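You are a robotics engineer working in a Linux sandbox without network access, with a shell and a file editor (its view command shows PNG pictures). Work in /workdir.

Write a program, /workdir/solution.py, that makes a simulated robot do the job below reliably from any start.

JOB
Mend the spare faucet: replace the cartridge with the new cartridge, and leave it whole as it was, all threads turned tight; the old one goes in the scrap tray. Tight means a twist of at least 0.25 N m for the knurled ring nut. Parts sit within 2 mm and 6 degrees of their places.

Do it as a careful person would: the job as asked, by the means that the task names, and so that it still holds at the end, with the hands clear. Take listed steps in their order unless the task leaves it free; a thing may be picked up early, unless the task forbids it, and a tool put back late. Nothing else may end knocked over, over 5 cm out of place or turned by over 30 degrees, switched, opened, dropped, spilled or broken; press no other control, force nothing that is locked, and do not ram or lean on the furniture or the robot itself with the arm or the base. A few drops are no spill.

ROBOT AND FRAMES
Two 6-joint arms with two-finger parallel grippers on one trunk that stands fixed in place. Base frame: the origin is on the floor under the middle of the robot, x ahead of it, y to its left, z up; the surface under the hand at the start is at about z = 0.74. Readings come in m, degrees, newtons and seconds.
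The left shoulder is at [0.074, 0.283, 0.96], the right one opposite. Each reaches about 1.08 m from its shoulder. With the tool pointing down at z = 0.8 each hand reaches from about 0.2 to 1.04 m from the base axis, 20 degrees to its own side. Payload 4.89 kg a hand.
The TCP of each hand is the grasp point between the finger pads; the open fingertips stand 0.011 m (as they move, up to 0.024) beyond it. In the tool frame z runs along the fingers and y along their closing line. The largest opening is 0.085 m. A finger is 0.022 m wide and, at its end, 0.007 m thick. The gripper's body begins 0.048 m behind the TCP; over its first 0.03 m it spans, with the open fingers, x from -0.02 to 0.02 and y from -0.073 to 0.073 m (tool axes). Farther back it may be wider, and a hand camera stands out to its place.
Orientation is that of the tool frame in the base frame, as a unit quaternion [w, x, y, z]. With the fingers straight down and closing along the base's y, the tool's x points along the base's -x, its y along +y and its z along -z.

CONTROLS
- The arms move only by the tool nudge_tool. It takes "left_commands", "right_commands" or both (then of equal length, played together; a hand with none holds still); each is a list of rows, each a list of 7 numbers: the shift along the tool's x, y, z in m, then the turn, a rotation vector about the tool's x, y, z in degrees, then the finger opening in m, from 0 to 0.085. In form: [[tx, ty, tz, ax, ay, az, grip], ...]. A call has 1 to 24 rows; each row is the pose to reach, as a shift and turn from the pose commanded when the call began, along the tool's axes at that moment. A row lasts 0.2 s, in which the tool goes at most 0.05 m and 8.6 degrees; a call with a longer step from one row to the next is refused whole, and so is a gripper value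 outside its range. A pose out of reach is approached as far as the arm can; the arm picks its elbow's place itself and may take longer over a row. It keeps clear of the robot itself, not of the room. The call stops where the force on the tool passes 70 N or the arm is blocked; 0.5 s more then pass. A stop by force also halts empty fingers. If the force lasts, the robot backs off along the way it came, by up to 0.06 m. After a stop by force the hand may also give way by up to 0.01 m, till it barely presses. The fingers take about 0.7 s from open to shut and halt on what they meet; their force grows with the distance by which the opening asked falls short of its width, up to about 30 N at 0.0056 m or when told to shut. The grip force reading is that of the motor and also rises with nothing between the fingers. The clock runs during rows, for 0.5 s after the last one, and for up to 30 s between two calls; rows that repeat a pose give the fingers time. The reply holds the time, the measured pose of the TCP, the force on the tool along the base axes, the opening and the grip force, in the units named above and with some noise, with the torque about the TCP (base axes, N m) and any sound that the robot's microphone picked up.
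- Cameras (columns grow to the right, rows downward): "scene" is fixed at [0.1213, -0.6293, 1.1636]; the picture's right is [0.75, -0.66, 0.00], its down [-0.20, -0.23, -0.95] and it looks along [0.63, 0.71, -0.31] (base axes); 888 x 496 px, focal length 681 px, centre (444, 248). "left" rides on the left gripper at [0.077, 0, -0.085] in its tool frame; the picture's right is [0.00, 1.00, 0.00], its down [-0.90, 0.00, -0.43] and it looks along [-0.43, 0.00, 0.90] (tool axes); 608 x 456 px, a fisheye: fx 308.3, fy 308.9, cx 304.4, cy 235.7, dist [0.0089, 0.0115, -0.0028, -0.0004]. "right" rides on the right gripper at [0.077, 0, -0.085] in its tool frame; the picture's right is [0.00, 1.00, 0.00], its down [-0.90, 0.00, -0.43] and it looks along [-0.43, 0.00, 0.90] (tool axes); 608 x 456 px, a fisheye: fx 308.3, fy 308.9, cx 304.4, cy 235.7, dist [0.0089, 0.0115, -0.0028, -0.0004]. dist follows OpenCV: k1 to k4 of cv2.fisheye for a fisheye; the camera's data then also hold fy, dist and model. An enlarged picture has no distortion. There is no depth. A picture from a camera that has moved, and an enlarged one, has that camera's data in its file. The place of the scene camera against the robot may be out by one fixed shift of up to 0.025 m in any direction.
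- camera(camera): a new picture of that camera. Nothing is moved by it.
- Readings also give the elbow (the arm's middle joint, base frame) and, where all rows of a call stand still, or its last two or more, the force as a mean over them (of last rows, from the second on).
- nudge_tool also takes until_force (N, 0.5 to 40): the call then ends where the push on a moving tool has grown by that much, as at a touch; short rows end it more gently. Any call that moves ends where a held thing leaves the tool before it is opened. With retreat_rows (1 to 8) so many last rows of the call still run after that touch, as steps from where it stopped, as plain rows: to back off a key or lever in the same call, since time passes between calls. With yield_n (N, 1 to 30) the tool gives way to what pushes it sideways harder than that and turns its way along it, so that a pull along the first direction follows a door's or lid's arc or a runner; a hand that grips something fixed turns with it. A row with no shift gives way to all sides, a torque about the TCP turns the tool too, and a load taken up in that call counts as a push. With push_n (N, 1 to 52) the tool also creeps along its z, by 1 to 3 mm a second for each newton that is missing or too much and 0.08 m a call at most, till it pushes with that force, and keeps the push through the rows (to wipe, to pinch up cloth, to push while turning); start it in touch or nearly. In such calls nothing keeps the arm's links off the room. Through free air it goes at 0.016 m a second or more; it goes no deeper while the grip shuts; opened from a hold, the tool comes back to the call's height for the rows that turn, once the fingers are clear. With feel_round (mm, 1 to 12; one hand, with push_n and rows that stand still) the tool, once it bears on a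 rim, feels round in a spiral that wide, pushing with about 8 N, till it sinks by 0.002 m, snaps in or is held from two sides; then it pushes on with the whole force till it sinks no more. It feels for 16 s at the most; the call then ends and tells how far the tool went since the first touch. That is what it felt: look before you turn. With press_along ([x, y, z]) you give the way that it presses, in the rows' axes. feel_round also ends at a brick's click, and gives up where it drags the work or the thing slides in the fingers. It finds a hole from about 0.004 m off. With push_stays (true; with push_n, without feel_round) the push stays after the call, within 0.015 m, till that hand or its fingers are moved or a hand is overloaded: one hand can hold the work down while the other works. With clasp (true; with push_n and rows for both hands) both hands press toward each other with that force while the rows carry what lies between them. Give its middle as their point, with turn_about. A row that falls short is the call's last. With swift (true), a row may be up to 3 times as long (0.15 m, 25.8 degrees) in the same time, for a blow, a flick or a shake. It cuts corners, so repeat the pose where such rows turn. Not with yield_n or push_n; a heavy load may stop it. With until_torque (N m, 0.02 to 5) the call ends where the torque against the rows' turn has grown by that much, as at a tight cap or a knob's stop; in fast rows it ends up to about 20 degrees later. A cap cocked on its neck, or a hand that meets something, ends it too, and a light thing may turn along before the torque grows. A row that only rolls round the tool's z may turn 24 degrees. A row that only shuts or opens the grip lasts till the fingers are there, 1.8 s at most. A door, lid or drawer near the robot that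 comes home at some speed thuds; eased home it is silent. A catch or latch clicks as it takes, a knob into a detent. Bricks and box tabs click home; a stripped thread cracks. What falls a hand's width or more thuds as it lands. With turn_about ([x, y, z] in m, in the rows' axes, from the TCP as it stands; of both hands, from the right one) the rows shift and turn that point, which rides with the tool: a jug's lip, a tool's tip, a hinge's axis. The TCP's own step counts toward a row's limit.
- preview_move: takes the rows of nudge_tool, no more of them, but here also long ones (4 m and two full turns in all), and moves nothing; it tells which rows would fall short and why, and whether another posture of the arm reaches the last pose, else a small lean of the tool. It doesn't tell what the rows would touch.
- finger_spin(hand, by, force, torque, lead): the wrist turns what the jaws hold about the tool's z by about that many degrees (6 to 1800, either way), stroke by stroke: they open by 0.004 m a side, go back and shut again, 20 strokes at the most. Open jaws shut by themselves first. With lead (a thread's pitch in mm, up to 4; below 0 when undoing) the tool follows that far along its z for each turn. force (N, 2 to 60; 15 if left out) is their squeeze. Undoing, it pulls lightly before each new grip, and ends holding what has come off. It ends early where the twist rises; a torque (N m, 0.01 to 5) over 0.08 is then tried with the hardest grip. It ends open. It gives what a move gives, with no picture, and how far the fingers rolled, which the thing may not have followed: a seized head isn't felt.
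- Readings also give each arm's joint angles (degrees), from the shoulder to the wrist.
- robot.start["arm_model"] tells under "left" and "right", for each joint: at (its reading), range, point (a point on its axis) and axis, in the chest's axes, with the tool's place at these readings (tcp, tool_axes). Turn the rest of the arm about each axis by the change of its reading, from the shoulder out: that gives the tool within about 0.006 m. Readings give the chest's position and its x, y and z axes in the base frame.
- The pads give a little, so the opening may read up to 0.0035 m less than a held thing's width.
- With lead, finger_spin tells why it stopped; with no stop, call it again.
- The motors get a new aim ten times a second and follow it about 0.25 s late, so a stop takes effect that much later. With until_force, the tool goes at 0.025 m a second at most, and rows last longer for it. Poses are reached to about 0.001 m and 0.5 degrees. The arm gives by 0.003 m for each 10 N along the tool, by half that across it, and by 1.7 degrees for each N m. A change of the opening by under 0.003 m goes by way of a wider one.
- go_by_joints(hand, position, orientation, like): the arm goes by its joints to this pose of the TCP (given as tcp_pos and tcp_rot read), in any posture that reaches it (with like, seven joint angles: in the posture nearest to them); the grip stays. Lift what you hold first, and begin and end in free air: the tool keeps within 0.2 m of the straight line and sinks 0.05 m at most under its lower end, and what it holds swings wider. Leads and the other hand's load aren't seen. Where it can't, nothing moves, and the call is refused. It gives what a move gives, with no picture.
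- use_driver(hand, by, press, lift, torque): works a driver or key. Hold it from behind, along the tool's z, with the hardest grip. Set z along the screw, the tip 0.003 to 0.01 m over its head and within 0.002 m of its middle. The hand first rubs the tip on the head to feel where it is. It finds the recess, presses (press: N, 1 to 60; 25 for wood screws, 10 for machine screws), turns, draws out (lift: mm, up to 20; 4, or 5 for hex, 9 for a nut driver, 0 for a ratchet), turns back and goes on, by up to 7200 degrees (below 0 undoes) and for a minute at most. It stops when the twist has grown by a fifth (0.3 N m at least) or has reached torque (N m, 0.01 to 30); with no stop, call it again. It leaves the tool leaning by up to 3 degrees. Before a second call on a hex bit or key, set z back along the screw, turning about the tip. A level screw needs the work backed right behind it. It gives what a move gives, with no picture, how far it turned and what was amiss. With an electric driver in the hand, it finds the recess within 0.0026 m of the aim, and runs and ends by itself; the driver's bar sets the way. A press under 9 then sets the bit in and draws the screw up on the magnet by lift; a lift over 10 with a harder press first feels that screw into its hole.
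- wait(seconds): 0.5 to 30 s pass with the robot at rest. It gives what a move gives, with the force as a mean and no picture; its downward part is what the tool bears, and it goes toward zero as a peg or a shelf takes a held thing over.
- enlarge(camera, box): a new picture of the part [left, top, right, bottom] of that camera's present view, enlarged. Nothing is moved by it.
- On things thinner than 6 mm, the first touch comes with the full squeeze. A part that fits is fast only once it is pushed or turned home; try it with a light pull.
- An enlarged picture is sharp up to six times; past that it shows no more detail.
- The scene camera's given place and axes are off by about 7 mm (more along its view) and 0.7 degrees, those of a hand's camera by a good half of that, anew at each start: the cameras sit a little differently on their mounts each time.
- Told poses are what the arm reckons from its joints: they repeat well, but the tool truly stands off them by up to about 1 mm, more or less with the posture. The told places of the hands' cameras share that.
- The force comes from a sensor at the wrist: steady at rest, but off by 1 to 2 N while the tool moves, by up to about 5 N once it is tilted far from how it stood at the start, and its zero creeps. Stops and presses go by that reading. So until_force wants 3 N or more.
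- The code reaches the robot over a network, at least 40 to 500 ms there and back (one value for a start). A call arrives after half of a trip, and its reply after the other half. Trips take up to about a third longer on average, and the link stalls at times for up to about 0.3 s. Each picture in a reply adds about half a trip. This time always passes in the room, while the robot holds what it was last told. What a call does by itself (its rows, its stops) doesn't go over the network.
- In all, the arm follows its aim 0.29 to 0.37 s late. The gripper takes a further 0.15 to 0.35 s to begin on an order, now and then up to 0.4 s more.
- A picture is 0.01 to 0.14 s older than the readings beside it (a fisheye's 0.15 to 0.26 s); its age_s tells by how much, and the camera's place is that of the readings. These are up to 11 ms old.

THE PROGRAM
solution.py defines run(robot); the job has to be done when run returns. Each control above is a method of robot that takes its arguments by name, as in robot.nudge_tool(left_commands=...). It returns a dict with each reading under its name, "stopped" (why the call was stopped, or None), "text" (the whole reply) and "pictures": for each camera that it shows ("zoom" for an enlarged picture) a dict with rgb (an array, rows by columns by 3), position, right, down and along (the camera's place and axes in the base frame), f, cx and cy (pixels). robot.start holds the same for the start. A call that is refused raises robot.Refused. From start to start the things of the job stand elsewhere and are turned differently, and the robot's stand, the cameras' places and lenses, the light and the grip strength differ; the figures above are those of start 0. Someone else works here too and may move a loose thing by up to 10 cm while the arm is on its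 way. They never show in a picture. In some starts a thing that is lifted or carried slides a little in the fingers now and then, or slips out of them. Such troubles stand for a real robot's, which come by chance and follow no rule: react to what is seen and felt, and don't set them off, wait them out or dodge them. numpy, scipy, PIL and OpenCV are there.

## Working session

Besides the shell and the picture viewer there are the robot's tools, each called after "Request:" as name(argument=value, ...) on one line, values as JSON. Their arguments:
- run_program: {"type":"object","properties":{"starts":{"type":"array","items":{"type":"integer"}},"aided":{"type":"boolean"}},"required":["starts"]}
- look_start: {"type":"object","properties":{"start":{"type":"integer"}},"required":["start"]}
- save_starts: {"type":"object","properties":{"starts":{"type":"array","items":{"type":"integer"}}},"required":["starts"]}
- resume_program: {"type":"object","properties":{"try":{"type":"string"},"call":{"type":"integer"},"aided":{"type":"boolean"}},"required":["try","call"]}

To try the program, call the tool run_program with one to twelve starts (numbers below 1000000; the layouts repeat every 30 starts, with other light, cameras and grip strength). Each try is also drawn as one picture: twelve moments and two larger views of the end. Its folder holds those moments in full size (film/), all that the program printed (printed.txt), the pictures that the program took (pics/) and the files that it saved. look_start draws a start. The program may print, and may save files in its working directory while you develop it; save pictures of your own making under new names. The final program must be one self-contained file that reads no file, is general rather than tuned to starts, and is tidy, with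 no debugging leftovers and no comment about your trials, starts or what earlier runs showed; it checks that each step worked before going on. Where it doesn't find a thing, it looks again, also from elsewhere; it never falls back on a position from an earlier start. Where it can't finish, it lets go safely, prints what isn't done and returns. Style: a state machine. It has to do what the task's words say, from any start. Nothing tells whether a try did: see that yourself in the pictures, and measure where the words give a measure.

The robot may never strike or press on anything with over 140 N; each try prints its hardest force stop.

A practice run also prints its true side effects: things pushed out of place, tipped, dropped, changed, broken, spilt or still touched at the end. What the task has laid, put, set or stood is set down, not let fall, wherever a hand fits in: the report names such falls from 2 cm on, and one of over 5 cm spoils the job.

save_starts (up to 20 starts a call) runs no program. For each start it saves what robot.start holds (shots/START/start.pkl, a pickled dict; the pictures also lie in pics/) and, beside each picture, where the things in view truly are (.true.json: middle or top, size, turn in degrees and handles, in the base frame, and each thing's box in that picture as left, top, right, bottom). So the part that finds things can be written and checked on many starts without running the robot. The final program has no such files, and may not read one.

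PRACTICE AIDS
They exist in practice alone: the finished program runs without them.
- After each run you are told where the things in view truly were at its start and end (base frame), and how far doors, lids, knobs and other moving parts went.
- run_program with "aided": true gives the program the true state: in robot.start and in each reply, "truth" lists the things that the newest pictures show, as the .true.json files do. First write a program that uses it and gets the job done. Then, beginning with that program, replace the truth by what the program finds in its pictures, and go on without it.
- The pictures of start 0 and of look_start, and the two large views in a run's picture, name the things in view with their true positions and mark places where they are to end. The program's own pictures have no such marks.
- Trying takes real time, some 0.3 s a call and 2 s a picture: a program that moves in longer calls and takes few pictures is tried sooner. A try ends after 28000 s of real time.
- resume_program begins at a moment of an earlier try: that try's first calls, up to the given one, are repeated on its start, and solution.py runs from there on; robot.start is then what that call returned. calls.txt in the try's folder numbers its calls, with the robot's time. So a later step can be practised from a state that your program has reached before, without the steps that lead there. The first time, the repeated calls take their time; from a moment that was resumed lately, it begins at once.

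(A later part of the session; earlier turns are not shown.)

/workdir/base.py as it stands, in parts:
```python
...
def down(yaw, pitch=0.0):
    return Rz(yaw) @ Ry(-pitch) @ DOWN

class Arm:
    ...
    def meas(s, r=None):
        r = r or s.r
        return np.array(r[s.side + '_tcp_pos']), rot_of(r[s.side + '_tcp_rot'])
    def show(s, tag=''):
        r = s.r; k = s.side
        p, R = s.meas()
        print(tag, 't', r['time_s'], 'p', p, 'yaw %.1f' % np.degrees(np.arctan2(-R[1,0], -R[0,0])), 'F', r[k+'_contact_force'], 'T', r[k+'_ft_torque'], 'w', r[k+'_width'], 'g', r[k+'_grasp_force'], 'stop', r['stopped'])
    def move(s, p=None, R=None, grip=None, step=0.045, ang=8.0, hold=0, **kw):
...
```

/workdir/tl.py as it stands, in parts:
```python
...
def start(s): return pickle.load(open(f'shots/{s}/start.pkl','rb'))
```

Request:
run_program(starts=[0], aided=true)

```text
start 0: the program ran to its end; ended at 5 s after 8 calls; force stops 0; side effects: none; picture: runs/003_start0/film.png
truly, at the start (base frame, m): spare faucet middle [0.723, 0.088, 0.796], turned -62.0 degrees; new cartridge middle [0.67, 0.293, 0.779], turned -26.0 degrees; faucet dome middle [0.761, 0.108, 0.857], turned -62.0 degrees; faucet lever middle [0.731, 0.093, 0.889], turned -62.0 degrees; scrap tray top [0.728, -0.297, 0.744], turned -87.0 degrees; parts tray middle [0.684, 0.366, 0.746], turned -95.0 degrees; scrap tray middle [0.728, -0.297, 0.75], turned -87.0 degrees
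truly, at the end (base frame, m): spare faucet middle [0.723, 0.088, 0.796], turned -62.0 degrees; new cartridge middle [0.67, 0.293, 0.779], turned -26.0 degrees; faucet dome middle [0.761, 0.108, 0.857], turned -62.0 degrees; faucet lever middle [0.731, 0.093, 0.889], turned -62.0 degrees; scrap tray top [0.728, -0.297, 0.744], turned -87.0 degrees; parts tray middle [0.684, 0.366, 0.746], turned -95.0 degrees; scrap tray middle [0.728, -0.297, 0.75], turned -87.0 degrees; spare faucet leaflet middle [0.976, 0.027, 0.873], turned -90.0 degrees
': -87.0, 'tilt': 0, 'foot_top_z': [0.74, 0.76]}]
1.84 times; it has an f, cx and cy of its own
{'position': array([ 0.1213, -0.6293,  1.1636]), 'right': array([ 0.7497, -0.6618,  0.    ]), 'down': array([-0.2031, -0.23  , -0.9518]), 'along': array([ 0.6299,  0.7135, -0.3068]), 'f': 1251.7, 'cx': 194.2, 'cy': 253.5, 'age_s': 0.023} (496, 888, 3)
time_s: 2.2
left_tcp_pos: [0.6639, 0.3486, 1.0946]
left_tcp_rot: [0.0, 0.0, 1.0, 0.0]
left_contact_force: [0.6, 0.0, 0.5]
left_ft_torque: [0.0, 0.08, 0.01]
left_width: 0.0851
left_grasp_force: 0.0
left_joint angles: [-6.0, 14.0, 0.0, 81.2, 95.2, 90.0, -6.0]
left_elbow: [0.163, 0.424, 1.3718]
right_tcp_pos: [0.6606, -0.0798, 1.0201]
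right_tcp_rot: [0.216, 0.0, 0.976, -0.001]
right_contact_force: [0.8, -0.3, 0.4]
right_ft_torque: [0.02, 0.08, 0.03]
right_width: 0.0851
right_grasp_force: 0.0
right_joint angles: [21.5, 19.2, 0.0, 95.1, 137.6, 99.0, 19.7]
right_elbow: [0.1871, -0.3621, 1.361]
right joints allow a turn about the tool's z of: [150.0, -190.0]
chest position: [0.0002, -0.0, 0.96]
chest axes: [[1.0, 0.0, 0.0], [0.0, 1.0, 0.0], [0.0, 0.0, 1.0]]
dict_keys(['stopped', 'text', 'time_s', 'left_tcp_pos', 'left_tcp_rot', 'left_contact_force', 'left_ft_torque', 'left_width', 'left_grasp_force', 'left_joint angles', 'left_elbow', 'right_tcp_pos', 'right_tcp_rot', 'right_contact_force', 'right_ft_torque', 'right_width', 'right_grasp_force', 'right_joint angles', 'right_elbow', "right joints allow a turn about the tool's z of", 'chest position', 'chest axes', 'truth', 'pictures']) dict_keys([])
taken
1.65 times; it has an f, cx and cy of its own
{'position': array([ 0.555 , -0.0811,  1.0642]), 'right': array([ 3.e-04,  1.e+00, -5.e-04]), 'down': array([6.361e-01, 2.000e-04, 7.716e-01]), 'along': array([ 7.716e-01, -4.000e-04, -6.361e-01]), 'f': 509.3, 'cx': 314.5, 'cy': 423.8, 'age_s': 0.206} (608, 608, 3)
3.27 times; it has an f, cx and cy of its own
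{'position': array([ 0.555 , -0.0811,  1.0642]), 'right': array([ 3.e-04,  1.e+00, -6.e-04]), 'down': array([6.361e-01, 3.000e-04, 7.716e-01]), 'along': array([ 7.716e-01, -5.000e-04, -6.361e-01]), 'f': 1007.3, 'cx': 622.2, 'cy': 748.9, 'age_s': 0.19} (608, 608, 3)
3.33 times; it has an f, cx and cy of its own
{'position': array([ 0.555 , -0.0811,  1.0642]), 'right': array([ 2.e-04,  1.e+00, -6.e-04]), 'down': array([6.361e-01, 3.000e-04, 7.715e-01]), 'along': array([ 7.715e-01, -5.000e-04, -6.361e-01]), 'f': 1027.1, 'cx': 16.3, 'cy': 753.5, 'age_s': 0.178} (608, 608, 3)
```

```bash
cd /workdir; ls -R runs/003_start0; head -c 3000 runs/003_start0/printed.txt; cat runs/003_start0/calls.txt
```

```text
runs/003_start0:
calls.txt
film
film.png
pics
printed.txt
solution.py

runs/003_start0/film:
00_0s.png
01_0s.png
02_0s.png
03_0s.png
04_0s.png
05_0s.png
06_5s.png
07_5s.png
08_5s.png
09_5s.png
10_5s.png
11_5s.png

runs/003_start0/pics:
000_left.json
000_left.png
000_right.json
000_right.png
000_scene.json
000_scene.png
001_zoom.json
001_zoom.png
003_right.json
003_right.png
004_zoom.json
004_zoom.png
005_zoom.json
005_zoom.png
006_zoom.json
006_zoom.png
007_zoom.json
007_zoom.png
008_zoom.json
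008_zoom.png
[{'name': 'spare faucet', 'centre': [0.723, 0.088, 0.796], 'size': [0.17, 0.175, 0.112], 'yaw': -62.0, 'tilt': 0, 'foot_top_z': [0.74, 0.852]}, {'name': 'new cartridge', 'centre': [0.67, 0.293, 0.779], 'size': [0.04, 0.035, 0.07], 'yaw': -26.0, 'tilt': 0, 'foot_top_z': [0.744, 0.814]}, {'name': 'faucet dome', 'centre': [0.761, 0.108, 0.857], 'size': [0.052, 0.052, 0.033], 'yaw': -62.0, 'tilt': 0, 'foot_top_z': [0.84, 0.873]}, {'name': 'faucet lever', 'centre': [0.731, 0.093, 0.889], 'size': [0.044, 0.11, 0.022], 'yaw': -62.0, 'tilt': 0, 'foot_top_z': [0.878, 0.9]}, {'name': 'scrap tray', 'top': [0.728, -0.297, 0.744], 'size': [0.124, 0.104], 'yaw': -87.0}, {'name': 'parts tray', 'centre': [0.684, 0.366, 0.746], 'size': [0.26, 0.33, 0.013], 'yaw': -95.0, 'tilt': 0, 'foot_top_z': [0.74, 0.753]}, {'name': 'scrap tray', 'centre': [0.728, -0.297, 0.75], 'size': [0.13, 0.11, 0.02], 'yaw': -87.0, 'tilt': 0, 'foot_top_z': [0.74, 0.76]}]
1.84 times; it has an f, cx and cy of its own
{'position': array([ 0.1213, -0.6293,  1.1636]), 'right': array([ 0.7497, -0.6618,  0.    ]), 'down': array([-0.2031, -0.23  , -0.9518]), 'along': array([ 0.6299,  0.7135, -0.3068]), 'f': 1251.7, 'cx': 194.2, 'cy': 253.5, 'age_s': 0.023} (496, 888, 3)
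time_s: 2.2
left_tcp_pos: [0.6639, 0.3486, 1.0946]
left_tcp_rot: [0.0, 0.0, 1.0, 0.0]
left_contact_force: [0.6, 0.0, 0.5]
left_ft_torque: [0.0, 0.08, 0.01]
left_width: 0.0851
left_grasp_force: 0.0
left_joint angles: [-6.0, 14.0, 0.0, 81.2, 95.2, 90.0, -6.0]
left_elbow: [0.163, 0.424, 1.3718]
right_tcp_pos: [0.6606, -0.0798, 1.0201]
right_tcp_rot: [0.216, 0.0, 0.976, -0.001]
right_contact_force: [0.8, -0.3, 0.4]
right_ft_torque: [0.02, 0.08, 0.03]
right_width: 0.0851
right_grasp_force: 0.0
right_joint angles: [21.5, 19.2, 0.0, 95.1, 137.6, 99.0, 19.7]
right_elbow: [0.1871, -0.3621, 1.361]
right joints allow a turn about the tool's z of: [150.0, -190.0]
chest position: [0.0002, -0.0, 0.96]
chest axes: [[1.0, 0.0, 0.0], [0.0, 1.0, 0.0], [0.0, 0.0, 1.0]]
dict_keys(['stopped', 'text', 'time_s', 'left_tcp_pos', 'left_tcp_rot', 'left_contact_force', 'left_ft_torque', 'left_width', 'left_grasp_force', 'left_joint angles', 'left_elbow', 'right_tcp_pos', 'right_tcp_rot', 'right_contact_force', 'right_ft_torque', 'right_width', 'right_grasp_force', 'right_joint angles', 'right_elbow', "right joints allow a turn about the tool's z of", 'chest position', 'chest axes', 'truth', 'pictures']) dict_keys([])
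taken
1.65 times; it has an f, cx and cy of its own
{'position': array([ 0.555 , -0.0811,  1.0642]), 'right': array([ 3.e-04,  1.e+00, -5.e-04]), 'down': array([6.361e-01, 2.000e-04, 7.716e-01]), 'along': array([ 7.716e-01, -4.000e-04, -6.361e-01]), 'f': 509.3, 'cx': 314.5, 'cy': 423.8, 'age_s': 0.206} (608, 608, 3)
3.27 times; it has an f, cx and cy of its own
{'position': array([ 0.555 , -0.0811,  1.0642]), 'right': array([ 3.e-04,  1.e+00, -6.e-04]), 'down': array([6.361e-01, 3.000e-04, 7.716e-01]), 'along': array([ 7.716e-01, -5.000e-04, -1 0.2 s enlarge
2 2.2 s nudge_tool
3 2.5 s camera
4 3.1 s enlarge
5 3.5 s enlarge
6 4.0 s enlarge
7 4.5 s enlarge
8 4.9 s enlarge
```

View /workdir/runs/003_start0/pics/004_zoom.png

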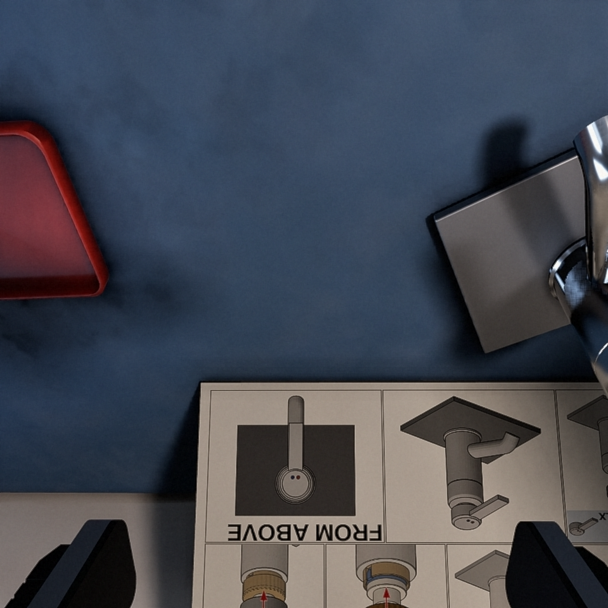

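View /workdir/runs/003_start0/pics/003_right.png

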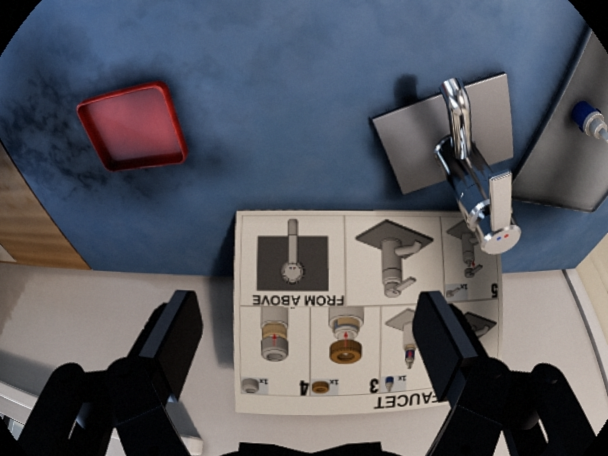

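View /workdir/runs/003_start0/pics/001_zoom.png

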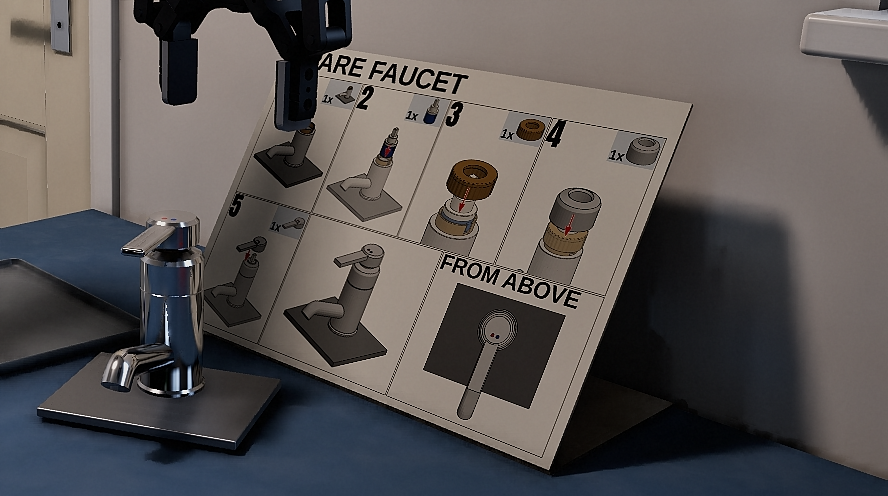

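View /workdir/runs/003_start0/pics/008_zoom.png

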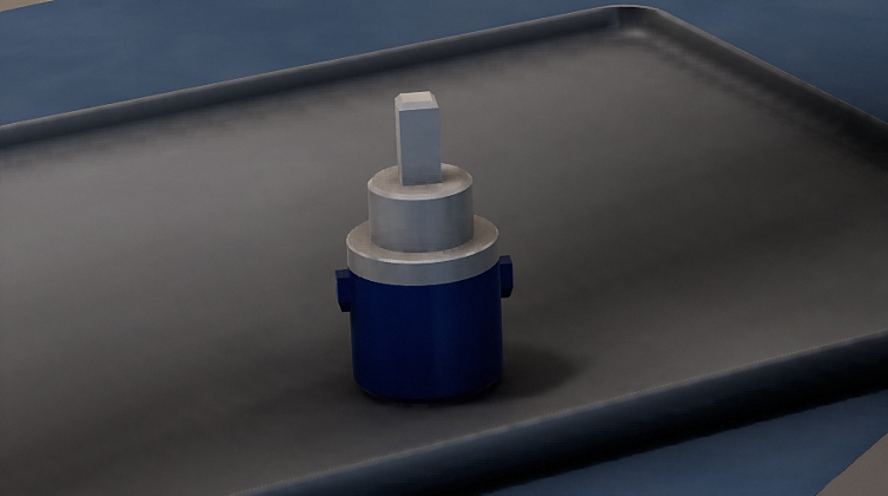

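```bash
cd /workdir; cat >> base.py <<'E'

def project(pic, P):
    P = np.asarray(P, float)
    d = P - np.asarray(pic['position'])
    x, y, z = d @ pic['right'], d @ pic['down'], d @ pic['along']
    if pic.get('model') == 'fisheye':
        r = np.hypot(x, y) + 1e-12
        th = np.arctan2(r, z); k = pic['dist']; t2 = th * th
        td = th * (1 + t2 * (k[0] + t2 * (k[1] + t2 * (k[2] + t2 * k[3]))))
        return np.stack([pic['cx'] + pic['f'] * td * x / r, pic['cy'] + pic['fy'] * td * y / r], -1)
    return np.stack([pic['cx'] + pic['f'] * x / z, pic['cy'] + pic['f'] * y / z], -1)

CAM = {'position': np.array([0.077, 0, -0.085]), 'right': np.array([0, 1., 0]), 'down': np.array([-0.9025, 0, -0.4308]), 'along': np.array([-0.4308, 0, 0.9025])}
def campic(arm):
    p, R = arm.meas()
    c = {k: R @ v for k, v in CAM.items()}; c['position'] = c['position'] + p
    for k in ('f', 'fy', 'cx', 'cy', 'dist', 'model'): c[k] = arm.robot.start['pictures'][arm.side][k]
    return c
def zoom(arm, P, rad, cam=None):
    c = campic(arm) if cam is None else arm.robot.start['pictures']['scene']
    uv = project(c, P); h = c['f'] * rad / np.linalg.norm(np.array(P) - c['position'])
    W, H = (608, 456) if cam is None else (888, 496)
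    box = [int(max(0, uv[0] - h)), int(max(0, uv[1] - h)), int(min(W, uv[0] + h)), int(min(H, uv[1] + h))]
    r = arm.robot.enlarge(camera=cam or arm.side, box=box)
    return r['pictures']['zoom']
def view(arm, P, dist, yaw, elev):
    """camera looks at P from dist, with heading yaw, elev degrees below horizontal"""
    R = down(yaw, 64.5 - elev)
    c = np.array(P) - dist * (R @ CAM['along'])
    return c - R @ CAM['position'], R
E
cat > e.py <<'E'
def run(robot):
    T = {t['name']: t for t in robot.start['truth'] if 'centre' in t}
    L, R = Arm(robot, 'left'), Arm(robot, 'right')
    R.move([0.72,-0.02,1.06], down(0, 35))
    robot.camera(camera='right')
    for y in (0.17,0.07,-0.03,-0.13):
        zoom(R, [0.98,y,0.93], 0.075)
    R.move([0.6,-0.25,1.05], down(0))
    c = np.array(T['new cartridge']['centre']); y0 = T['new cartridge']['yaw']
    for yaw, el in ((0,90),(y0,50),(y0+90,50),(y0-90,50)):
        p, Q = view(L, c, 0.17, yaw, el)
        L.move(L.p+[0,0,0.08]); L.move(p+[0,0,0.08], Q); L.move(p, Q, hold=2); L.show()
        zoom(L, c, 0.045)
    L.move(L.p+[0,0,0.15])
    c = np.array(T['faucet dome']['centre'])
    for yaw, el in ((0,90),(-60,45)):
        p, Q = view(L, c, 0.2, yaw, el)
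        L.move(p+[0,0,0.08], Q); L.move(p, Q, hold=2); L.show()
        robot.camera(camera='left')
        zoom(L, c, 0.06)
        L.move(L.p+[0,0,0.08])
E
cat base.py e.py > solution.py
cat > mont.py <<'E'
import sys,glob
from PIL import Image, ImageDraw
out=sys.argv[1]; cols=int(sys.argv[2]); w=int(sys.argv[3]); fs=sys.argv[4:]
ims=[]
for f in fs:
    i=Image.open(f).convert('RGB'); i=i.resize((w,int(i.height*w/i.width)),Image.LANCZOS); ImageDraw.Draw(i).text((3,3),'/'.join(f.split('/')[-3:]).replace('/pics',''),fill=(255,255,0)); ims.append(i)
rows=[ims[i:i+cols] for i in range(0,len(ims),cols)]
H=sum(max(i.height for i in r) for r in rows)
M=Image.new('RGB',(cols*w,H)); y=0
for r in rows:
    for k,i in enumerate(r): M.paste(i,(k*w,y))
    y+=max(i.height for i in r)
M.save(out)
E
```

```text
(no output)
```

Request:
run_program(starts=[0], aided=true)

```text
start 0: the program crashed; ended at 46 s after 33 calls; force stops 0; side effects: none; picture: runs/004_start0/film.png
truly, at the start (base frame, m): spare faucet middle [0.723, 0.088, 0.796], turned -62.0 degrees; new cartridge middle [0.67, 0.293, 0.779], turned -26.0 degrees; faucet dome middle [0.761, 0.108, 0.857], turned -62.0 degrees; faucet lever middle [0.731, 0.093, 0.889], turned -62.0 degrees; scrap tray top [0.728, -0.297, 0.744], turned -87.0 degrees; parts tray middle [0.684, 0.366, 0.746], turned -95.0 degrees; scrap tray middle [0.728, -0.297, 0.75], turned -87.0 degrees
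truly, at the end (base frame, m): spare faucet middle [0.723, 0.088, 0.796], turned -62.0 degrees; new cartridge middle [0.67, 0.293, 0.779], turned -26.0 degrees; faucet dome middle [0.761, 0.108, 0.857], turned -62.0 degrees; faucet lever middle [0.731, 0.093, 0.889], turned -62.0 degrees; scrap tray top [0.728, -0.297, 0.744], turned -87.0 degrees; parts tray middle [0.684, 0.366, 0.746], turned -95.0 degrees; scrap tray middle [0.728, -0.297, 0.75], turned -87.0 degrees; spare faucet leaflet middle [0.976, 0.027, 0.873], turned -90.0 degrees
 t 12.1 p [0.7027 0.2931 0.8392] yaw -0.2 F [0.0, -1.7, 1.3] T [0.25, -0.09, -0.09] w 0.0851 g 0.0 stop None
 t 18.1 p [0.6579 0.2989 0.8468] yaw -26.2 F [-0.2, 0.6, -0.6] T [-0.09, -0.05, 0.01] w 0.0851 g 0.1 stop None
 t 25.2 p [0.6642 0.2807 0.8461] yaw 63.9 F [0.6, 0.6, 1.0] T [-0.11, 0.07, 0.04] w 0.0851 g 0.1 stop None
 t 32.9 p [0.6718 0.297  0.8459] yaw 175.8 F [0.6, -0.7, 1.6] T [0.11, 0.01, 0.0] w 0.0851 g 0.1 stop None
 t 38.4 p [0.6195 0.3008 0.9352] yaw 175.9 F [0.8, -0.5, 1.4] T [0.09, 0.04, 0.0] w 0.0851 g 0.0 stop None
 t 45.5 p [0.6559 0.2628 0.8986] yaw 96.4 F [0.2, -0.9, 2.3] T [0.05, -0.23, -0.02] w 0.0851 g 0.1 stop None
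Traceback (most recent call last):
  File "solution.py", line 99, in run
    zoom(L, c, 0.06)
    ~~~~^^^^^^^^^^^^
  File "solution.py", line 73, in zoom
    r = arm.robot.enlarge(camera=cam or arm.side, box=box)
Refused: -65 is not a number from 0 to 456
```

```bash
cd /workdir; ls runs/004_start0/pics/*.png; python3 mont.py pics/m.png 3 608 $(ls runs/004_start0/pics/*_zoom.png)
```

```text
runs/004_start0/pics/000_left.png
runs/004_start0/pics/000_right.png
runs/004_start0/pics/000_scene.png
runs/004_start0/pics/002_right.png
runs/004_start0/pics/003_zoom.png
runs/004_start0/pics/004_zoom.png
runs/004_start0/pics/005_zoom.png
runs/004_start0/pics/006_zoom.png
runs/004_start0/pics/013_zoom.png
runs/004_start0/pics/018_zoom.png
runs/004_start0/pics/023_zoom.png
runs/004_start0/pics/028_zoom.png
runs/004_start0/pics/033_left.png
runs/004_start0/pics/034_zoom.png
runs/004_start0/pics/039_left.png
```

View /workdir/pics/m.png

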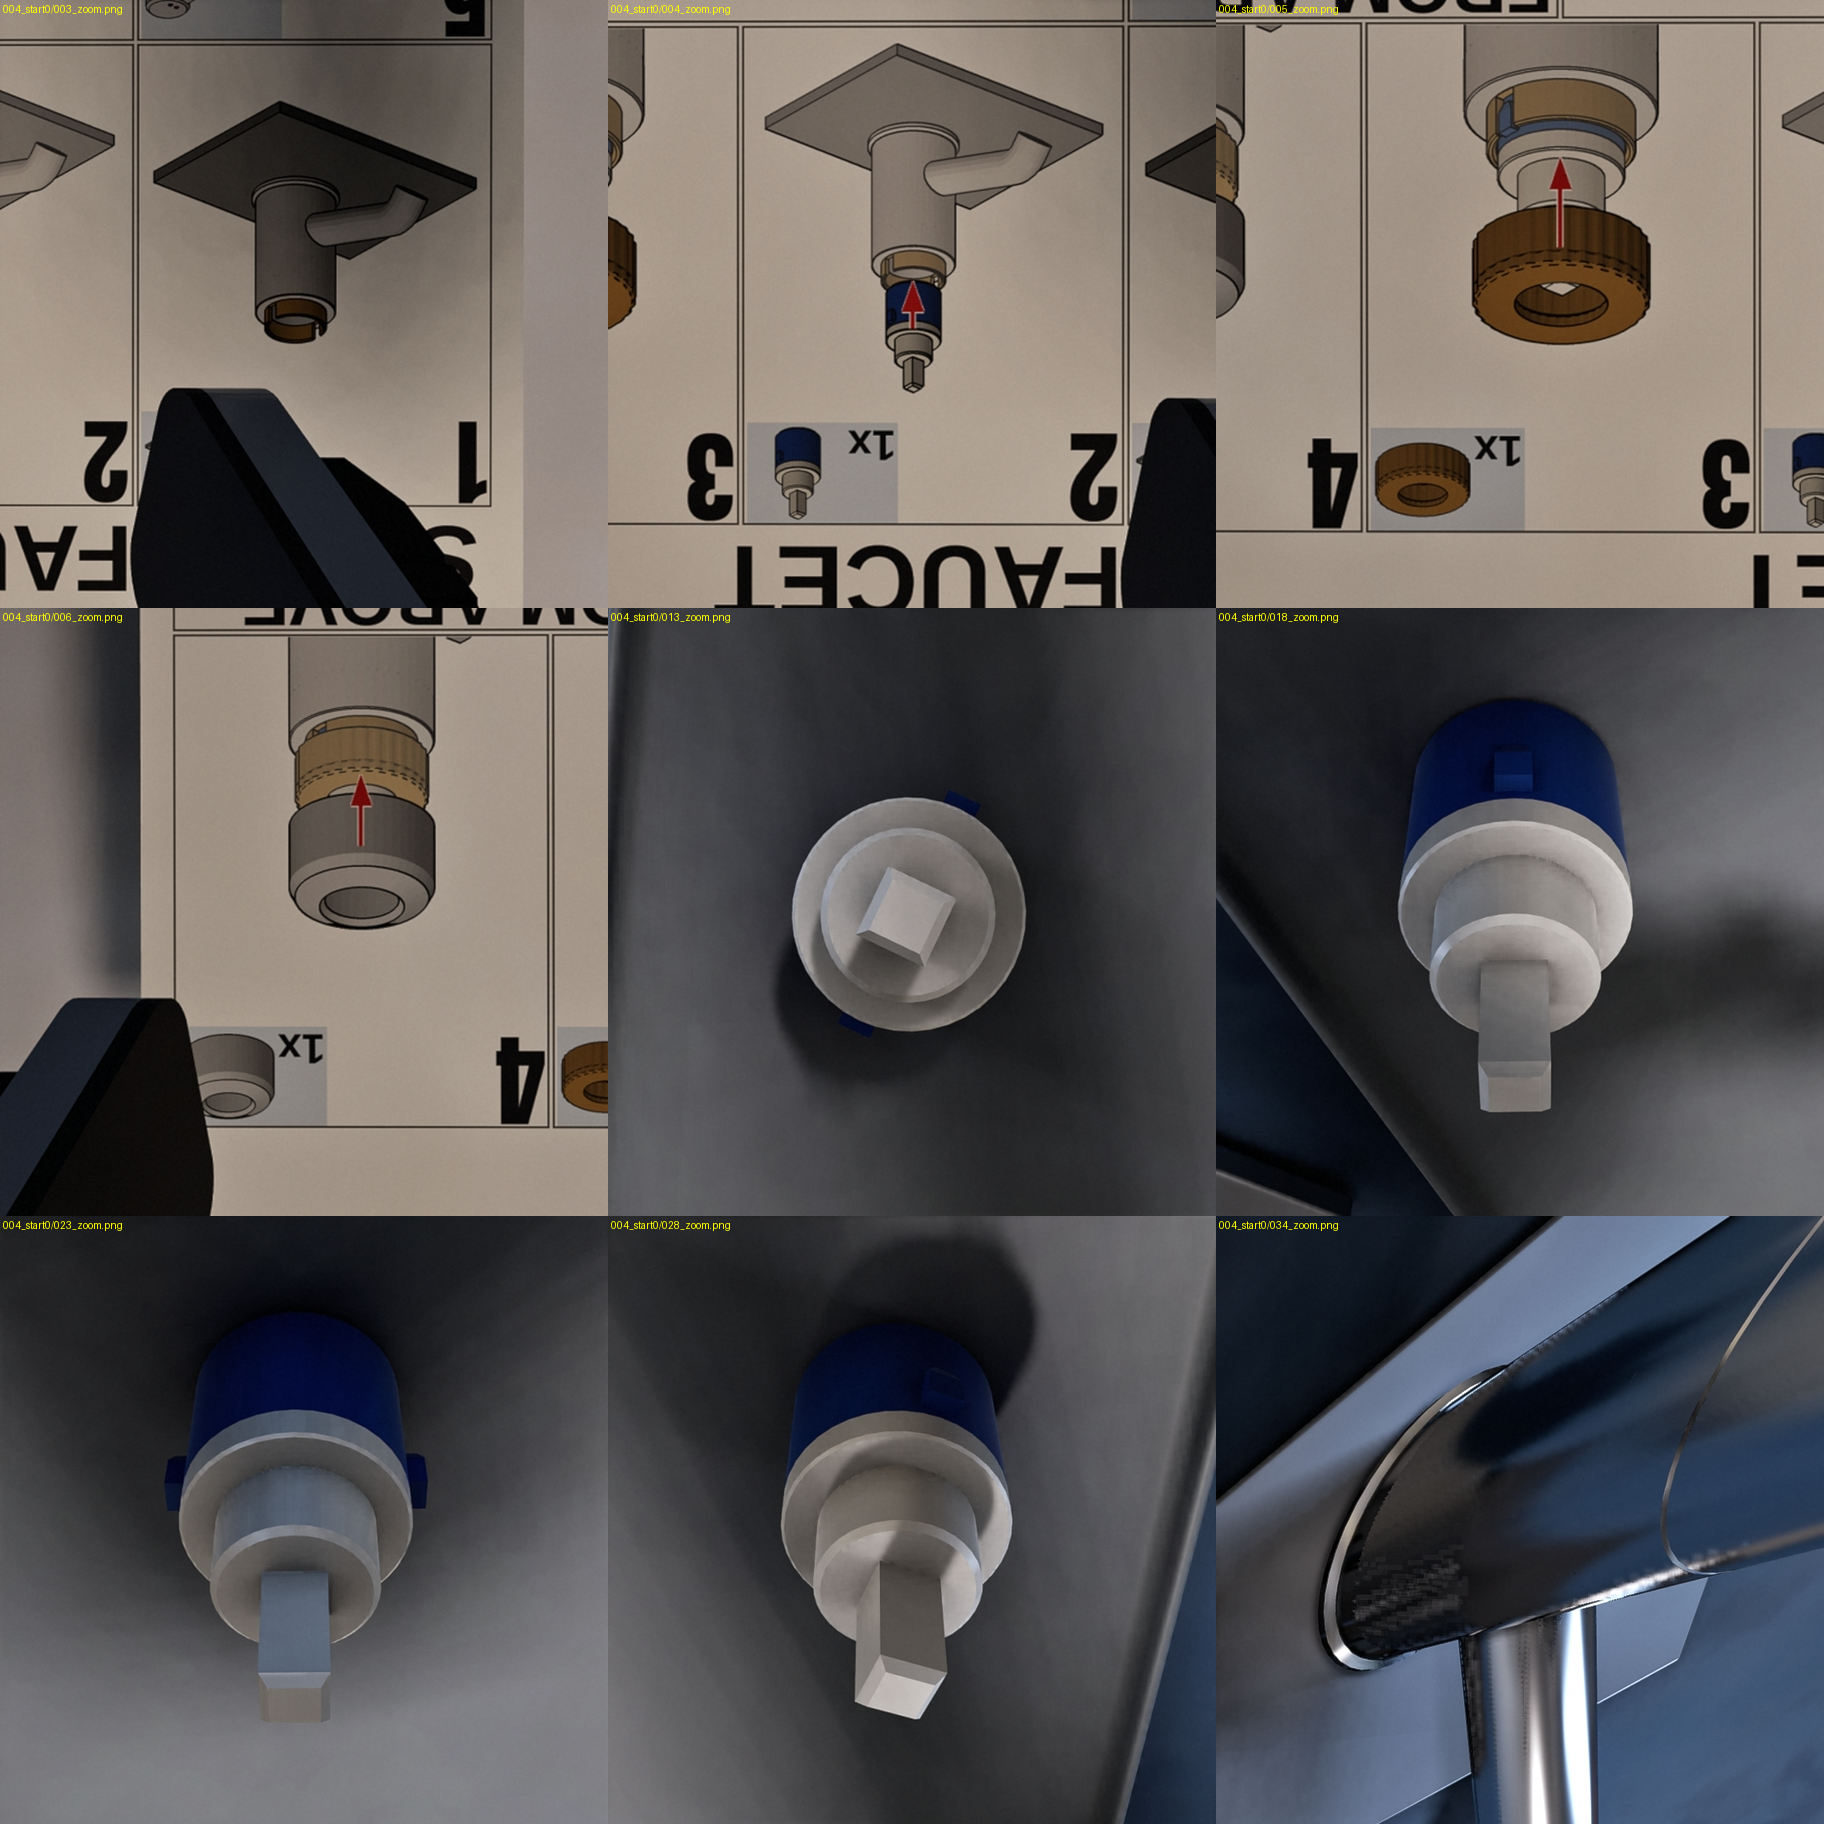

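```bash
cd /workdir; cat >> base.py <<'E'
def tr(r, *names):
    for t in r.get('truth', []):
        if 'centre' in t and (not names or t['name'] in names): print('   ', t['name'], t['centre'], t['size'], t['yaw'], t['tilt'], t['foot_top_z'], {k:v for k,v in t.items() if k not in ('name','centre','size','yaw','tilt','foot_top_z')})
def extra(r):
    for l in r['text'].split('\n'):
        if not l.startswith(('left_','right_','chest','time_s')): print('   >', l)
E
cat > e.py <<'E'
def run(robot):
    T = {t['name']: t for t in robot.start['truth'] if 'centre' in t}
    L, R = Arm(robot, 'left'), Arm(robot, 'right')
    R.move([0.55,-0.35,1.05], down(0))
    c = np.array(T['faucet dome']['centre']); yaw = T['faucet dome']['yaw']+90
    ax = lambda z: np.array([c[0], c[1], z])
    L.move(ax(0.98), down(yaw), grip=0.07, hold=2)
    robot.camera(camera='left'); zoom(L, ax(0.89), 0.06)
    L.move(ax(0.891), step=0.02, hold=3); L.show('at lever')
    zoom(L, ax(0.89), 0.06)
    L.move(grip=0.0, hold=2); L.show('grip'); extra(L.r)
    zoom(L, ax(0.89), 0.06)
    for i in range(10):
        L.move(L.p+[0,0,0.002], hold=2); L.show('pull'); extra(L.r)
    L.move(L.p+[0,0,0.03], hold=2); L.show('up'); extra(L.r)
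    r = robot.camera(camera='left'); tr(r)
    zoom(L, ax(0.87), 0.06, 'scene')
E
cat base.py e.py > solution.py
```

```text
(no output)
```

Request:
run_program(starts=[0], aided=true)

```text
start 0: the program ran to its end; ended at 31 s after 21 calls; force stops 0; side effects: mixer lever is still touched; picture: runs/005_start0/film.png
truly, at the start (base frame, m): spare faucet middle [0.723, 0.088, 0.796], turned -62.0 degrees; new cartridge middle [0.67, 0.293, 0.779], turned -26.0 degrees; faucet dome middle [0.761, 0.108, 0.857], turned -62.0 degrees; faucet lever middle [0.731, 0.093, 0.889], turned -62.0 degrees; scrap tray top [0.728, -0.297, 0.744], turned -87.0 degrees; parts tray middle [0.684, 0.366, 0.746], turned -95.0 degrees; scrap tray middle [0.728, -0.297, 0.75], turned -87.0 degrees
truly, at the end (base frame, m): spare faucet middle [0.723, 0.088, 0.796], turned -62.0 degrees; new cartridge middle [0.67, 0.293, 0.779], turned -26.0 degrees; faucet dome middle [0.761, 0.108, 0.857], turned -62.0 degrees; faucet lever middle [0.732, 0.093, 0.939], turned -62.0 degrees; cartridge middle [0.761, 0.108, 0.859], turned -62.0 degrees; scrap tray top [0.728, -0.297, 0.744], turned -87.0 degrees; spare faucet leaflet middle [0.976, 0.027, 0.873], turned -90.0 degrees; parts tray middle [0.684, 0.366, 0.746], turned -95.0 degrees; scrap tray middle [0.728, -0.297, 0.75], turned -87.0 degrees
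p None
   > left joints allow a turn about the tool's z of: [210.0, -130.0]
pull t 15.2 p [0.7613 0.1085 0.8947] yaw 28.0 F [0.0, 0.3, -0.8] T [-0.04, -0.03, -0.01] w 0.0432 g 29.5 stop None
   > left joints allow a turn about the tool's z of: [210.0, -130.0]
pull t 16.8 p [0.7613 0.1084 0.8967] yaw 28.0 F [0.0, 0.3, -0.2] T [-0.02, -0.02, -0.01] w 0.0432 g 29.5 stop None
   > left joints allow a turn about the tool's z of: [210.0, -130.0]
pull t 18.6 p [0.7613 0.1085 0.8988] yaw 28.0 F [-0.1, 0.1, -1.4] T [0.01, -0.03, 0.02] w 0.0432 g 29.3 stop None
   > left joints allow a turn about the tool's z of: [210.0, -130.0]
pull t 20.3 p [0.7611 0.1084 0.9005] yaw 28.0 F [0.0, -0.5, -0.9] T [0.09, -0.01, 0.01] w 0.0432 g 29.7 stop None
   > left joints allow a turn about the tool's z of: [210.0, -130.0]
pull t 21.9 p [0.761  0.1083 0.9027] yaw 28.0 F [0.1, 0.1, -1.0] T [0.03, 0.04, 0.01] w 0.0432 g 29.9 stop None
   > left joints allow a turn about the tool's z of: [210.0, -130.0]
pull t 23.5 p [0.761  0.1082 0.9047] yaw 28.0 F [0.4, -0.2, -1.0] T [0.05, 0.04, -0.01] w 0.0432 g 29.5 stop None
   > left joints allow a turn about the tool's z of: [210.0, -130.0]
pull t 25.2 p [0.7612 0.1082 0.9066] yaw 28.0 F [0.2, 0.1, -1.1] T [0.01, 0.01, -0.02] w 0.0432 g 30.5 stop None
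   > left joints allow a turn about the tool's z of: [210.0, -130.0]
pull t 26.8 p [0.7612 0.1084 0.9087] yaw 28.0 F [-0.1, 0.0, -0.4] T [0.01, -0.05, -0.02] w 0.0432 g 29.6 stop None
   > left joints allow a turn about the tool's z of: [210.0, -130.0]
pull t 28.4 p [0.7612 0.1083 0.9107] yaw 28.0 F [0.1, -0.1, -1.2] T [0.01, -0.02, 0.0] w 0.0432 g 29.5 stop None
   > left joints allow a turn about the tool's z of: [210.0, -130.0]
up t 30.0 p [0.7612 0.1084 0.941 ] yaw 28.0 F [-0.2, 0.4, -0.8] T [-0.04, -0.04, -0.01] w 0.0432 g 29.6 stop None
   > left joints allow a turn about the tool's z of: [210.0, -130.0]
    spare faucet [0.723, 0.088, 0.796] [0.17, 0.175, 0.112] -62.0 0 [0.74, 0.852] {}
    new cartridge [0.67, 0.293, 0.779] [0.04, 0.035, 0.07] -26.0 0 [0.744, 0.814] {}
    faucet dome [0.761, 0.108, 0.857] [0.052, 0.052, 0.033] -62.0 0 [0.84, 0.873] {}
    faucet lever [0.732, 0.093, 0.939] [0.044, 0.11, 0.022] -62.0 0 [0.928, 0.95] {}
    spare faucet leaflet [0.976, 0.027, 0.873] [0.42, 0.193, 0.265] -90.0 0 [0.74, 1.005] {}
    parts tray [0.684, 0.366, 0.746] [0.26, 0.33, 0.013] -95.0 0 [0.74, 0.753] {}
    scrap tray [0.728, -0.297, 0.75] [0.13, 0.11, 0.02] -87.0 0 [0.74, 0.76] {}
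```

```bash
cd /workdir; head -12 runs/005_start0/printed.txt; cd runs/005_start0/pics; ls *.png; cd /workdir; python3 mont.py pics/m.png 3 608 $(ls runs/005_start0/pics/*.png | grep -v 000_)
```

```text
at lever t 8.7 p [0.7611 0.1076 0.8912] yaw 28.0 F [0.2, -0.3, 1.1] T [0.05, 0.02, 0.04] w 0.0703 g 0.1 stop None
grip t 11.4 p [0.7613 0.1084 0.8913] yaw 28.0 F [-2.0, 1.7, 0.6] T [0.04, -0.01, 0.01] w 0.0432 g 30.0 stop None
   > left joints allow a turn about the tool's z of: [210.0, -130.0]
   > heard: pop
pull t 13.5 p [0.7612 0.1083 0.8931] yaw 28.0 F [-0.4, 0.3, -0.4] T [0.0, -0.06, -0.01] w 0.0432 g 30.2 stop None
   > left joints allow a turn about the tool's z of: [210.0, -130.0]
pull t 15.2 p [0.7613 0.1085 0.8947] yaw 28.0 F [0.0, 0.3, -0.8] T [-0.04, -0.03, -0.01] w 0.0432 g 29.5 stop None
   > left joints allow a turn about the tool's z of: [210.0, -130.0]
pull t 16.8 p [0.7613 0.1084 0.8967] yaw 28.0 F [0.0, 0.3, -0.2] T [-0.02, -0.02, -0.01] w 0.0432 g 29.5 stop None
   > left joints allow a turn about the tool's z of: [210.0, -130.0]
pull t 18.6 p [0.7613 0.1085 0.8988] yaw 28.0 F [-0.1, 0.1, -1.4] T [0.01, -0.03, 0.02] w 0.0432 g 29.3 stop None
   > left joints allow a turn about the tool's z of: [210.0, -130.0]
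000_left.png
000_right.png
000_scene.png
003_left.png
005_zoom.png
007_zoom.png
010_zoom.png
025_left.png
026_zoom.png
```

View /workdir/pics/m.png

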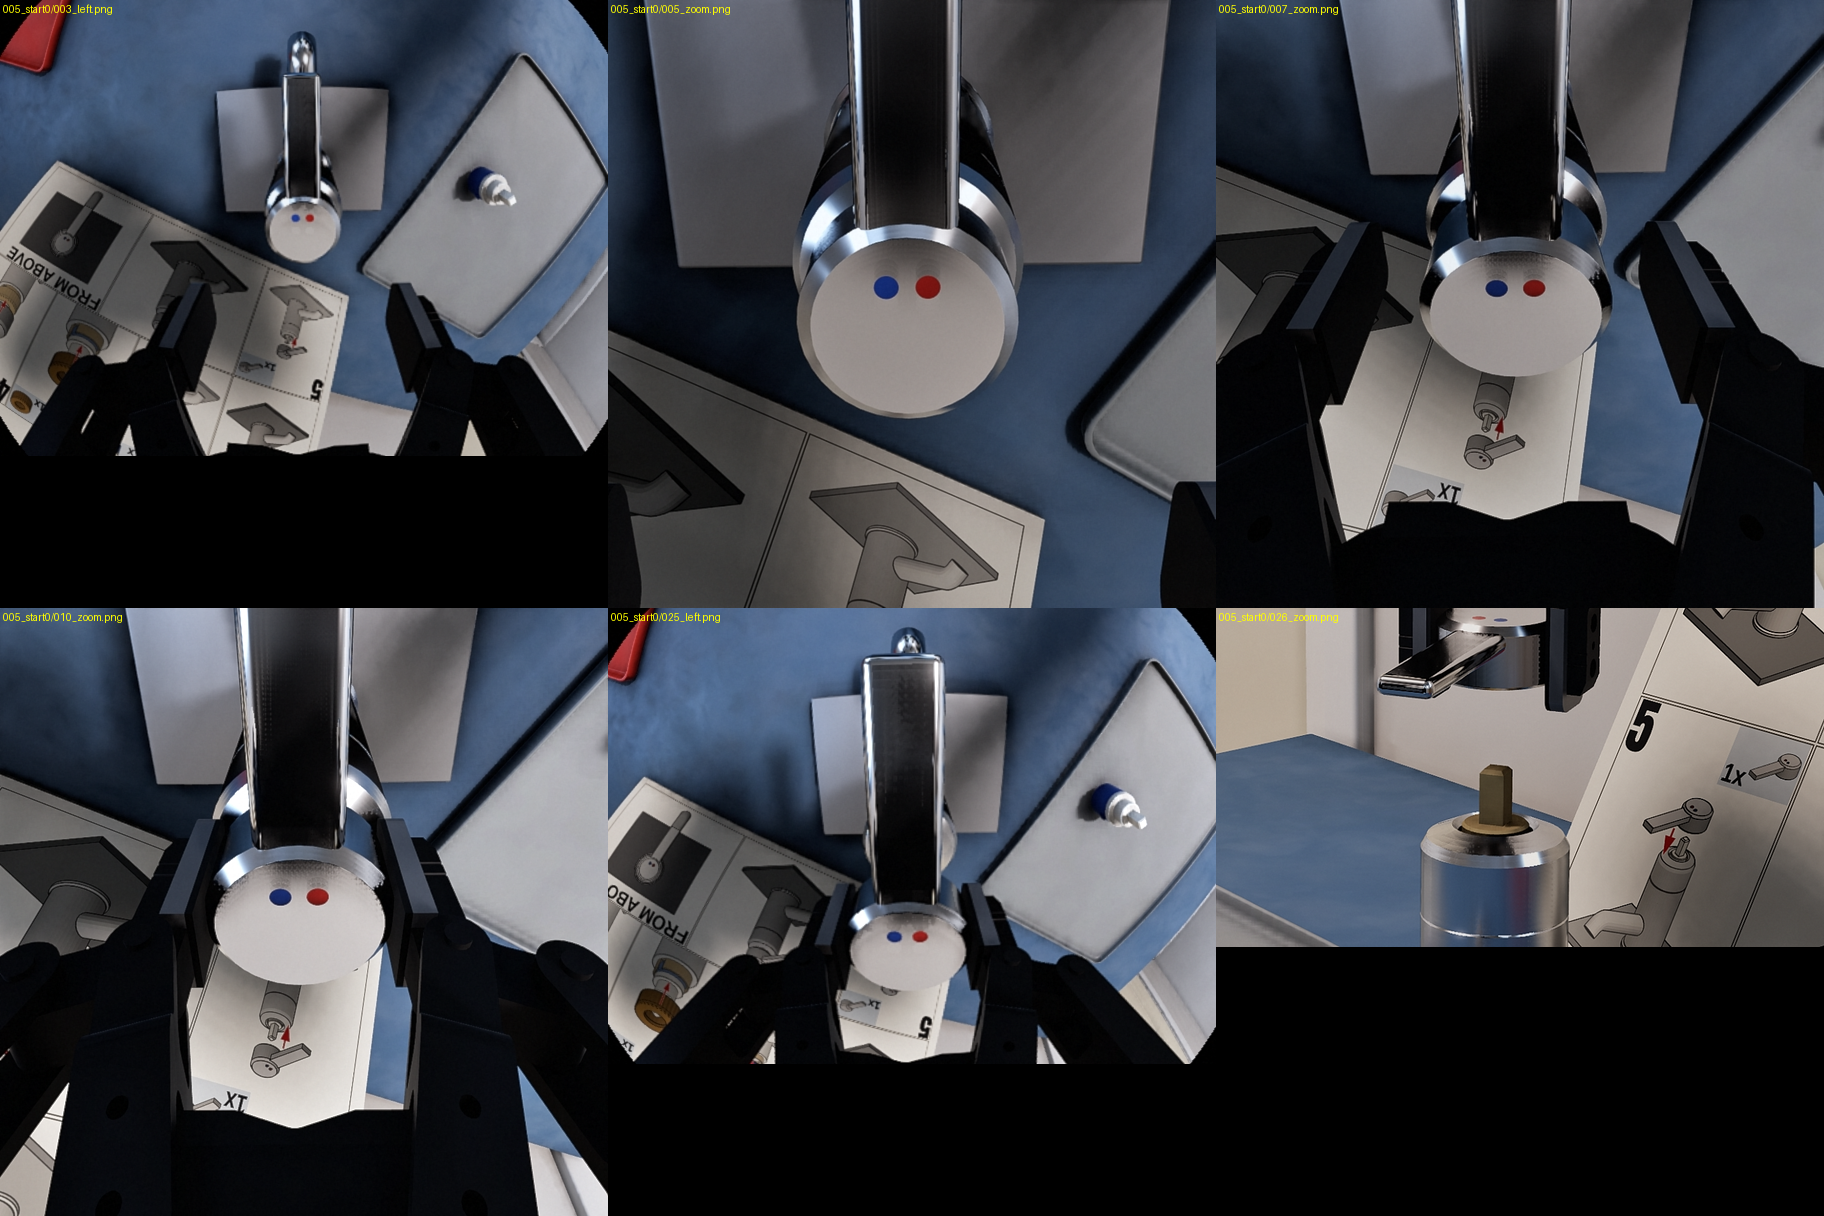

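```bash
cd /workdir; sed -i "s/if not l.startswith(('left_','right_','chest','time_s'))/if not l.startswith(('left_','right_','chest','time_s','left joints','right joints'))/" base.py; cat > e.py <<'E'
def run(robot):
    L, R = Arm(robot, 'left'), Arm(robot, 'right'); L.grip=0
    c = np.array([0.761,0.108]); yaw = 28
    ax = lambda z: np.array([c[0], c[1], z])
    L.move([0.52,0.0,0.94], down(0)); L.move([0.52,0.0,0.775]); 
    L.move([0.52,0.0,0.745], until_force=4); L.show('down'); extra(L.r)
    L.move(grip=0.06, hold=2); L.show('open'); extra(L.r)
    L.move(L.p+[0,0,0.1]); r = robot.camera(camera='left'); tr(r,'faucet lever'); zoom(L,[0.5,0,0.76],0.07)
    L.move(L.p+[0,0,0.1]);
    L.move(ax(0.96), down(yaw), grip=0.075, hold=2); zoom(L, ax(0.87), 0.06)
    L.move(ax(0.866), step=0.02, hold=3); L.show('at dome')
    L.move(grip=0.0, hold=2); L.show('grip'); extra(L.r)
    zoom(L, ax(0.866), 0.06)
    for i in range(6):
        L.move(L.p+[0,0,0.0015], hold=2); L.show('pull'); extra(L.r)
    L.move(L.p+[0,0,0.06], hold=2, until_force=20); L.show('up'); extra(L.r)
    r = robot.camera(camera='left'); tr(r)
    zoom(L, ax(0.87), 0.06, 'scene')
E
cat base.py e.py > solution.py; tail -5 runs/005_start0/calls.txt
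```

```text
17 26.8 s nudge_tool
18 28.4 s nudge_tool
19 30.0 s nudge_tool
20 30.3 s camera
21 30.9 s enlarge
```

Request:
resume_program(try="runs/005_start0", call=19, aided=true)

```text
start 0: the program crashed; ended at 40 s after 6 calls; force stops 0; side effects: none; picture: runs/006_start0/film.png
truly, at the start (base frame, m): spare faucet middle [0.723, 0.088, 0.796], turned -62.0 degrees; new cartridge middle [0.67, 0.293, 0.779], turned -26.0 degrees; faucet dome middle [0.761, 0.108, 0.857], turned -62.0 degrees; faucet lever middle [0.731, 0.093, 0.889], turned -62.0 degrees; scrap tray top [0.728, -0.297, 0.744], turned -87.0 degrees; parts tray middle [0.684, 0.366, 0.746], turned -95.0 degrees; scrap tray middle [0.728, -0.297, 0.75], turned -87.0 degrees
truly, at the end (base frame, m): spare faucet middle [0.723, 0.088, 0.796], turned -62.0 degrees; new cartridge middle [0.67, 0.293, 0.779], turned -26.0 degrees; faucet dome middle [0.761, 0.108, 0.857], turned -62.0 degrees; faucet lever middle [0.49, -0.006, 0.751], turned -83.0 degrees; cartridge middle [0.761, 0.108, 0.859], turned -62.0 degrees; scrap tray top [0.728, -0.297, 0.744], turned -87.0 degrees; scrap tray middle [0.728, -0.297, 0.75], turned -87.0 degrees; parts tray middle [0.684, 0.366, 0.746], turned -95.0 degrees
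down t 35.9 p [ 5.200e-01 -3.000e-04  7.621e-01] yaw 0.1 F [0.2, 0.4, 1.1] T [0.02, 0.04, 0.01] w 0.0432 g 30.3 stop stopped in row 1 (left hand): the force on the tool changed by as much as was asked; the commanded pose now lies on the row's line, as far along as the tool got
   > stopped in row 1 (left hand): the force on the tool changed by as much as was asked; the commanded pose now lies on the row's line, as far along as the tool got
open t 37.9 p [ 5.200e-01 -3.000e-04  7.621e-01] yaw 0.1 F [0.3, -0.2, 0.9] T [0.04, 0.03, 0.01] w 0.0604 g 0.0 stop None
    faucet lever [0.49, -0.006, 0.751] [0.044, 0.11, 0.022] -83.0 0 [0.74, 0.762] {}
Traceback (most recent call last):
  File "solution.py", line 93, in run
    L.move(L.p+[0,0,0.1]); r = robot.camera(camera='left'); tr(r,'faucet lever'); zoom(L,[0.5,0,0.76],0.07)
                                                                                  ~~~~^^^^^^^^^^^^^^^^^^^^^
  File "solution.py", line 69, in zoom
    c = campic(arm) if cam is None else arm.robot.start['pictures']['scene']
        ~~~~~~^^^^^
  File "solution.py", line 66, in campic
    for k in ('f', 'fy', 'cx', 'cy', 'dist', 'model'): c[k] = arm.robot.start['pictures'][arm.side][k]
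                                                              ~~~~~~~~~~~~~~~~~~~~~~~~~~~^^^^^^^^^^
KeyError: 'left'
```

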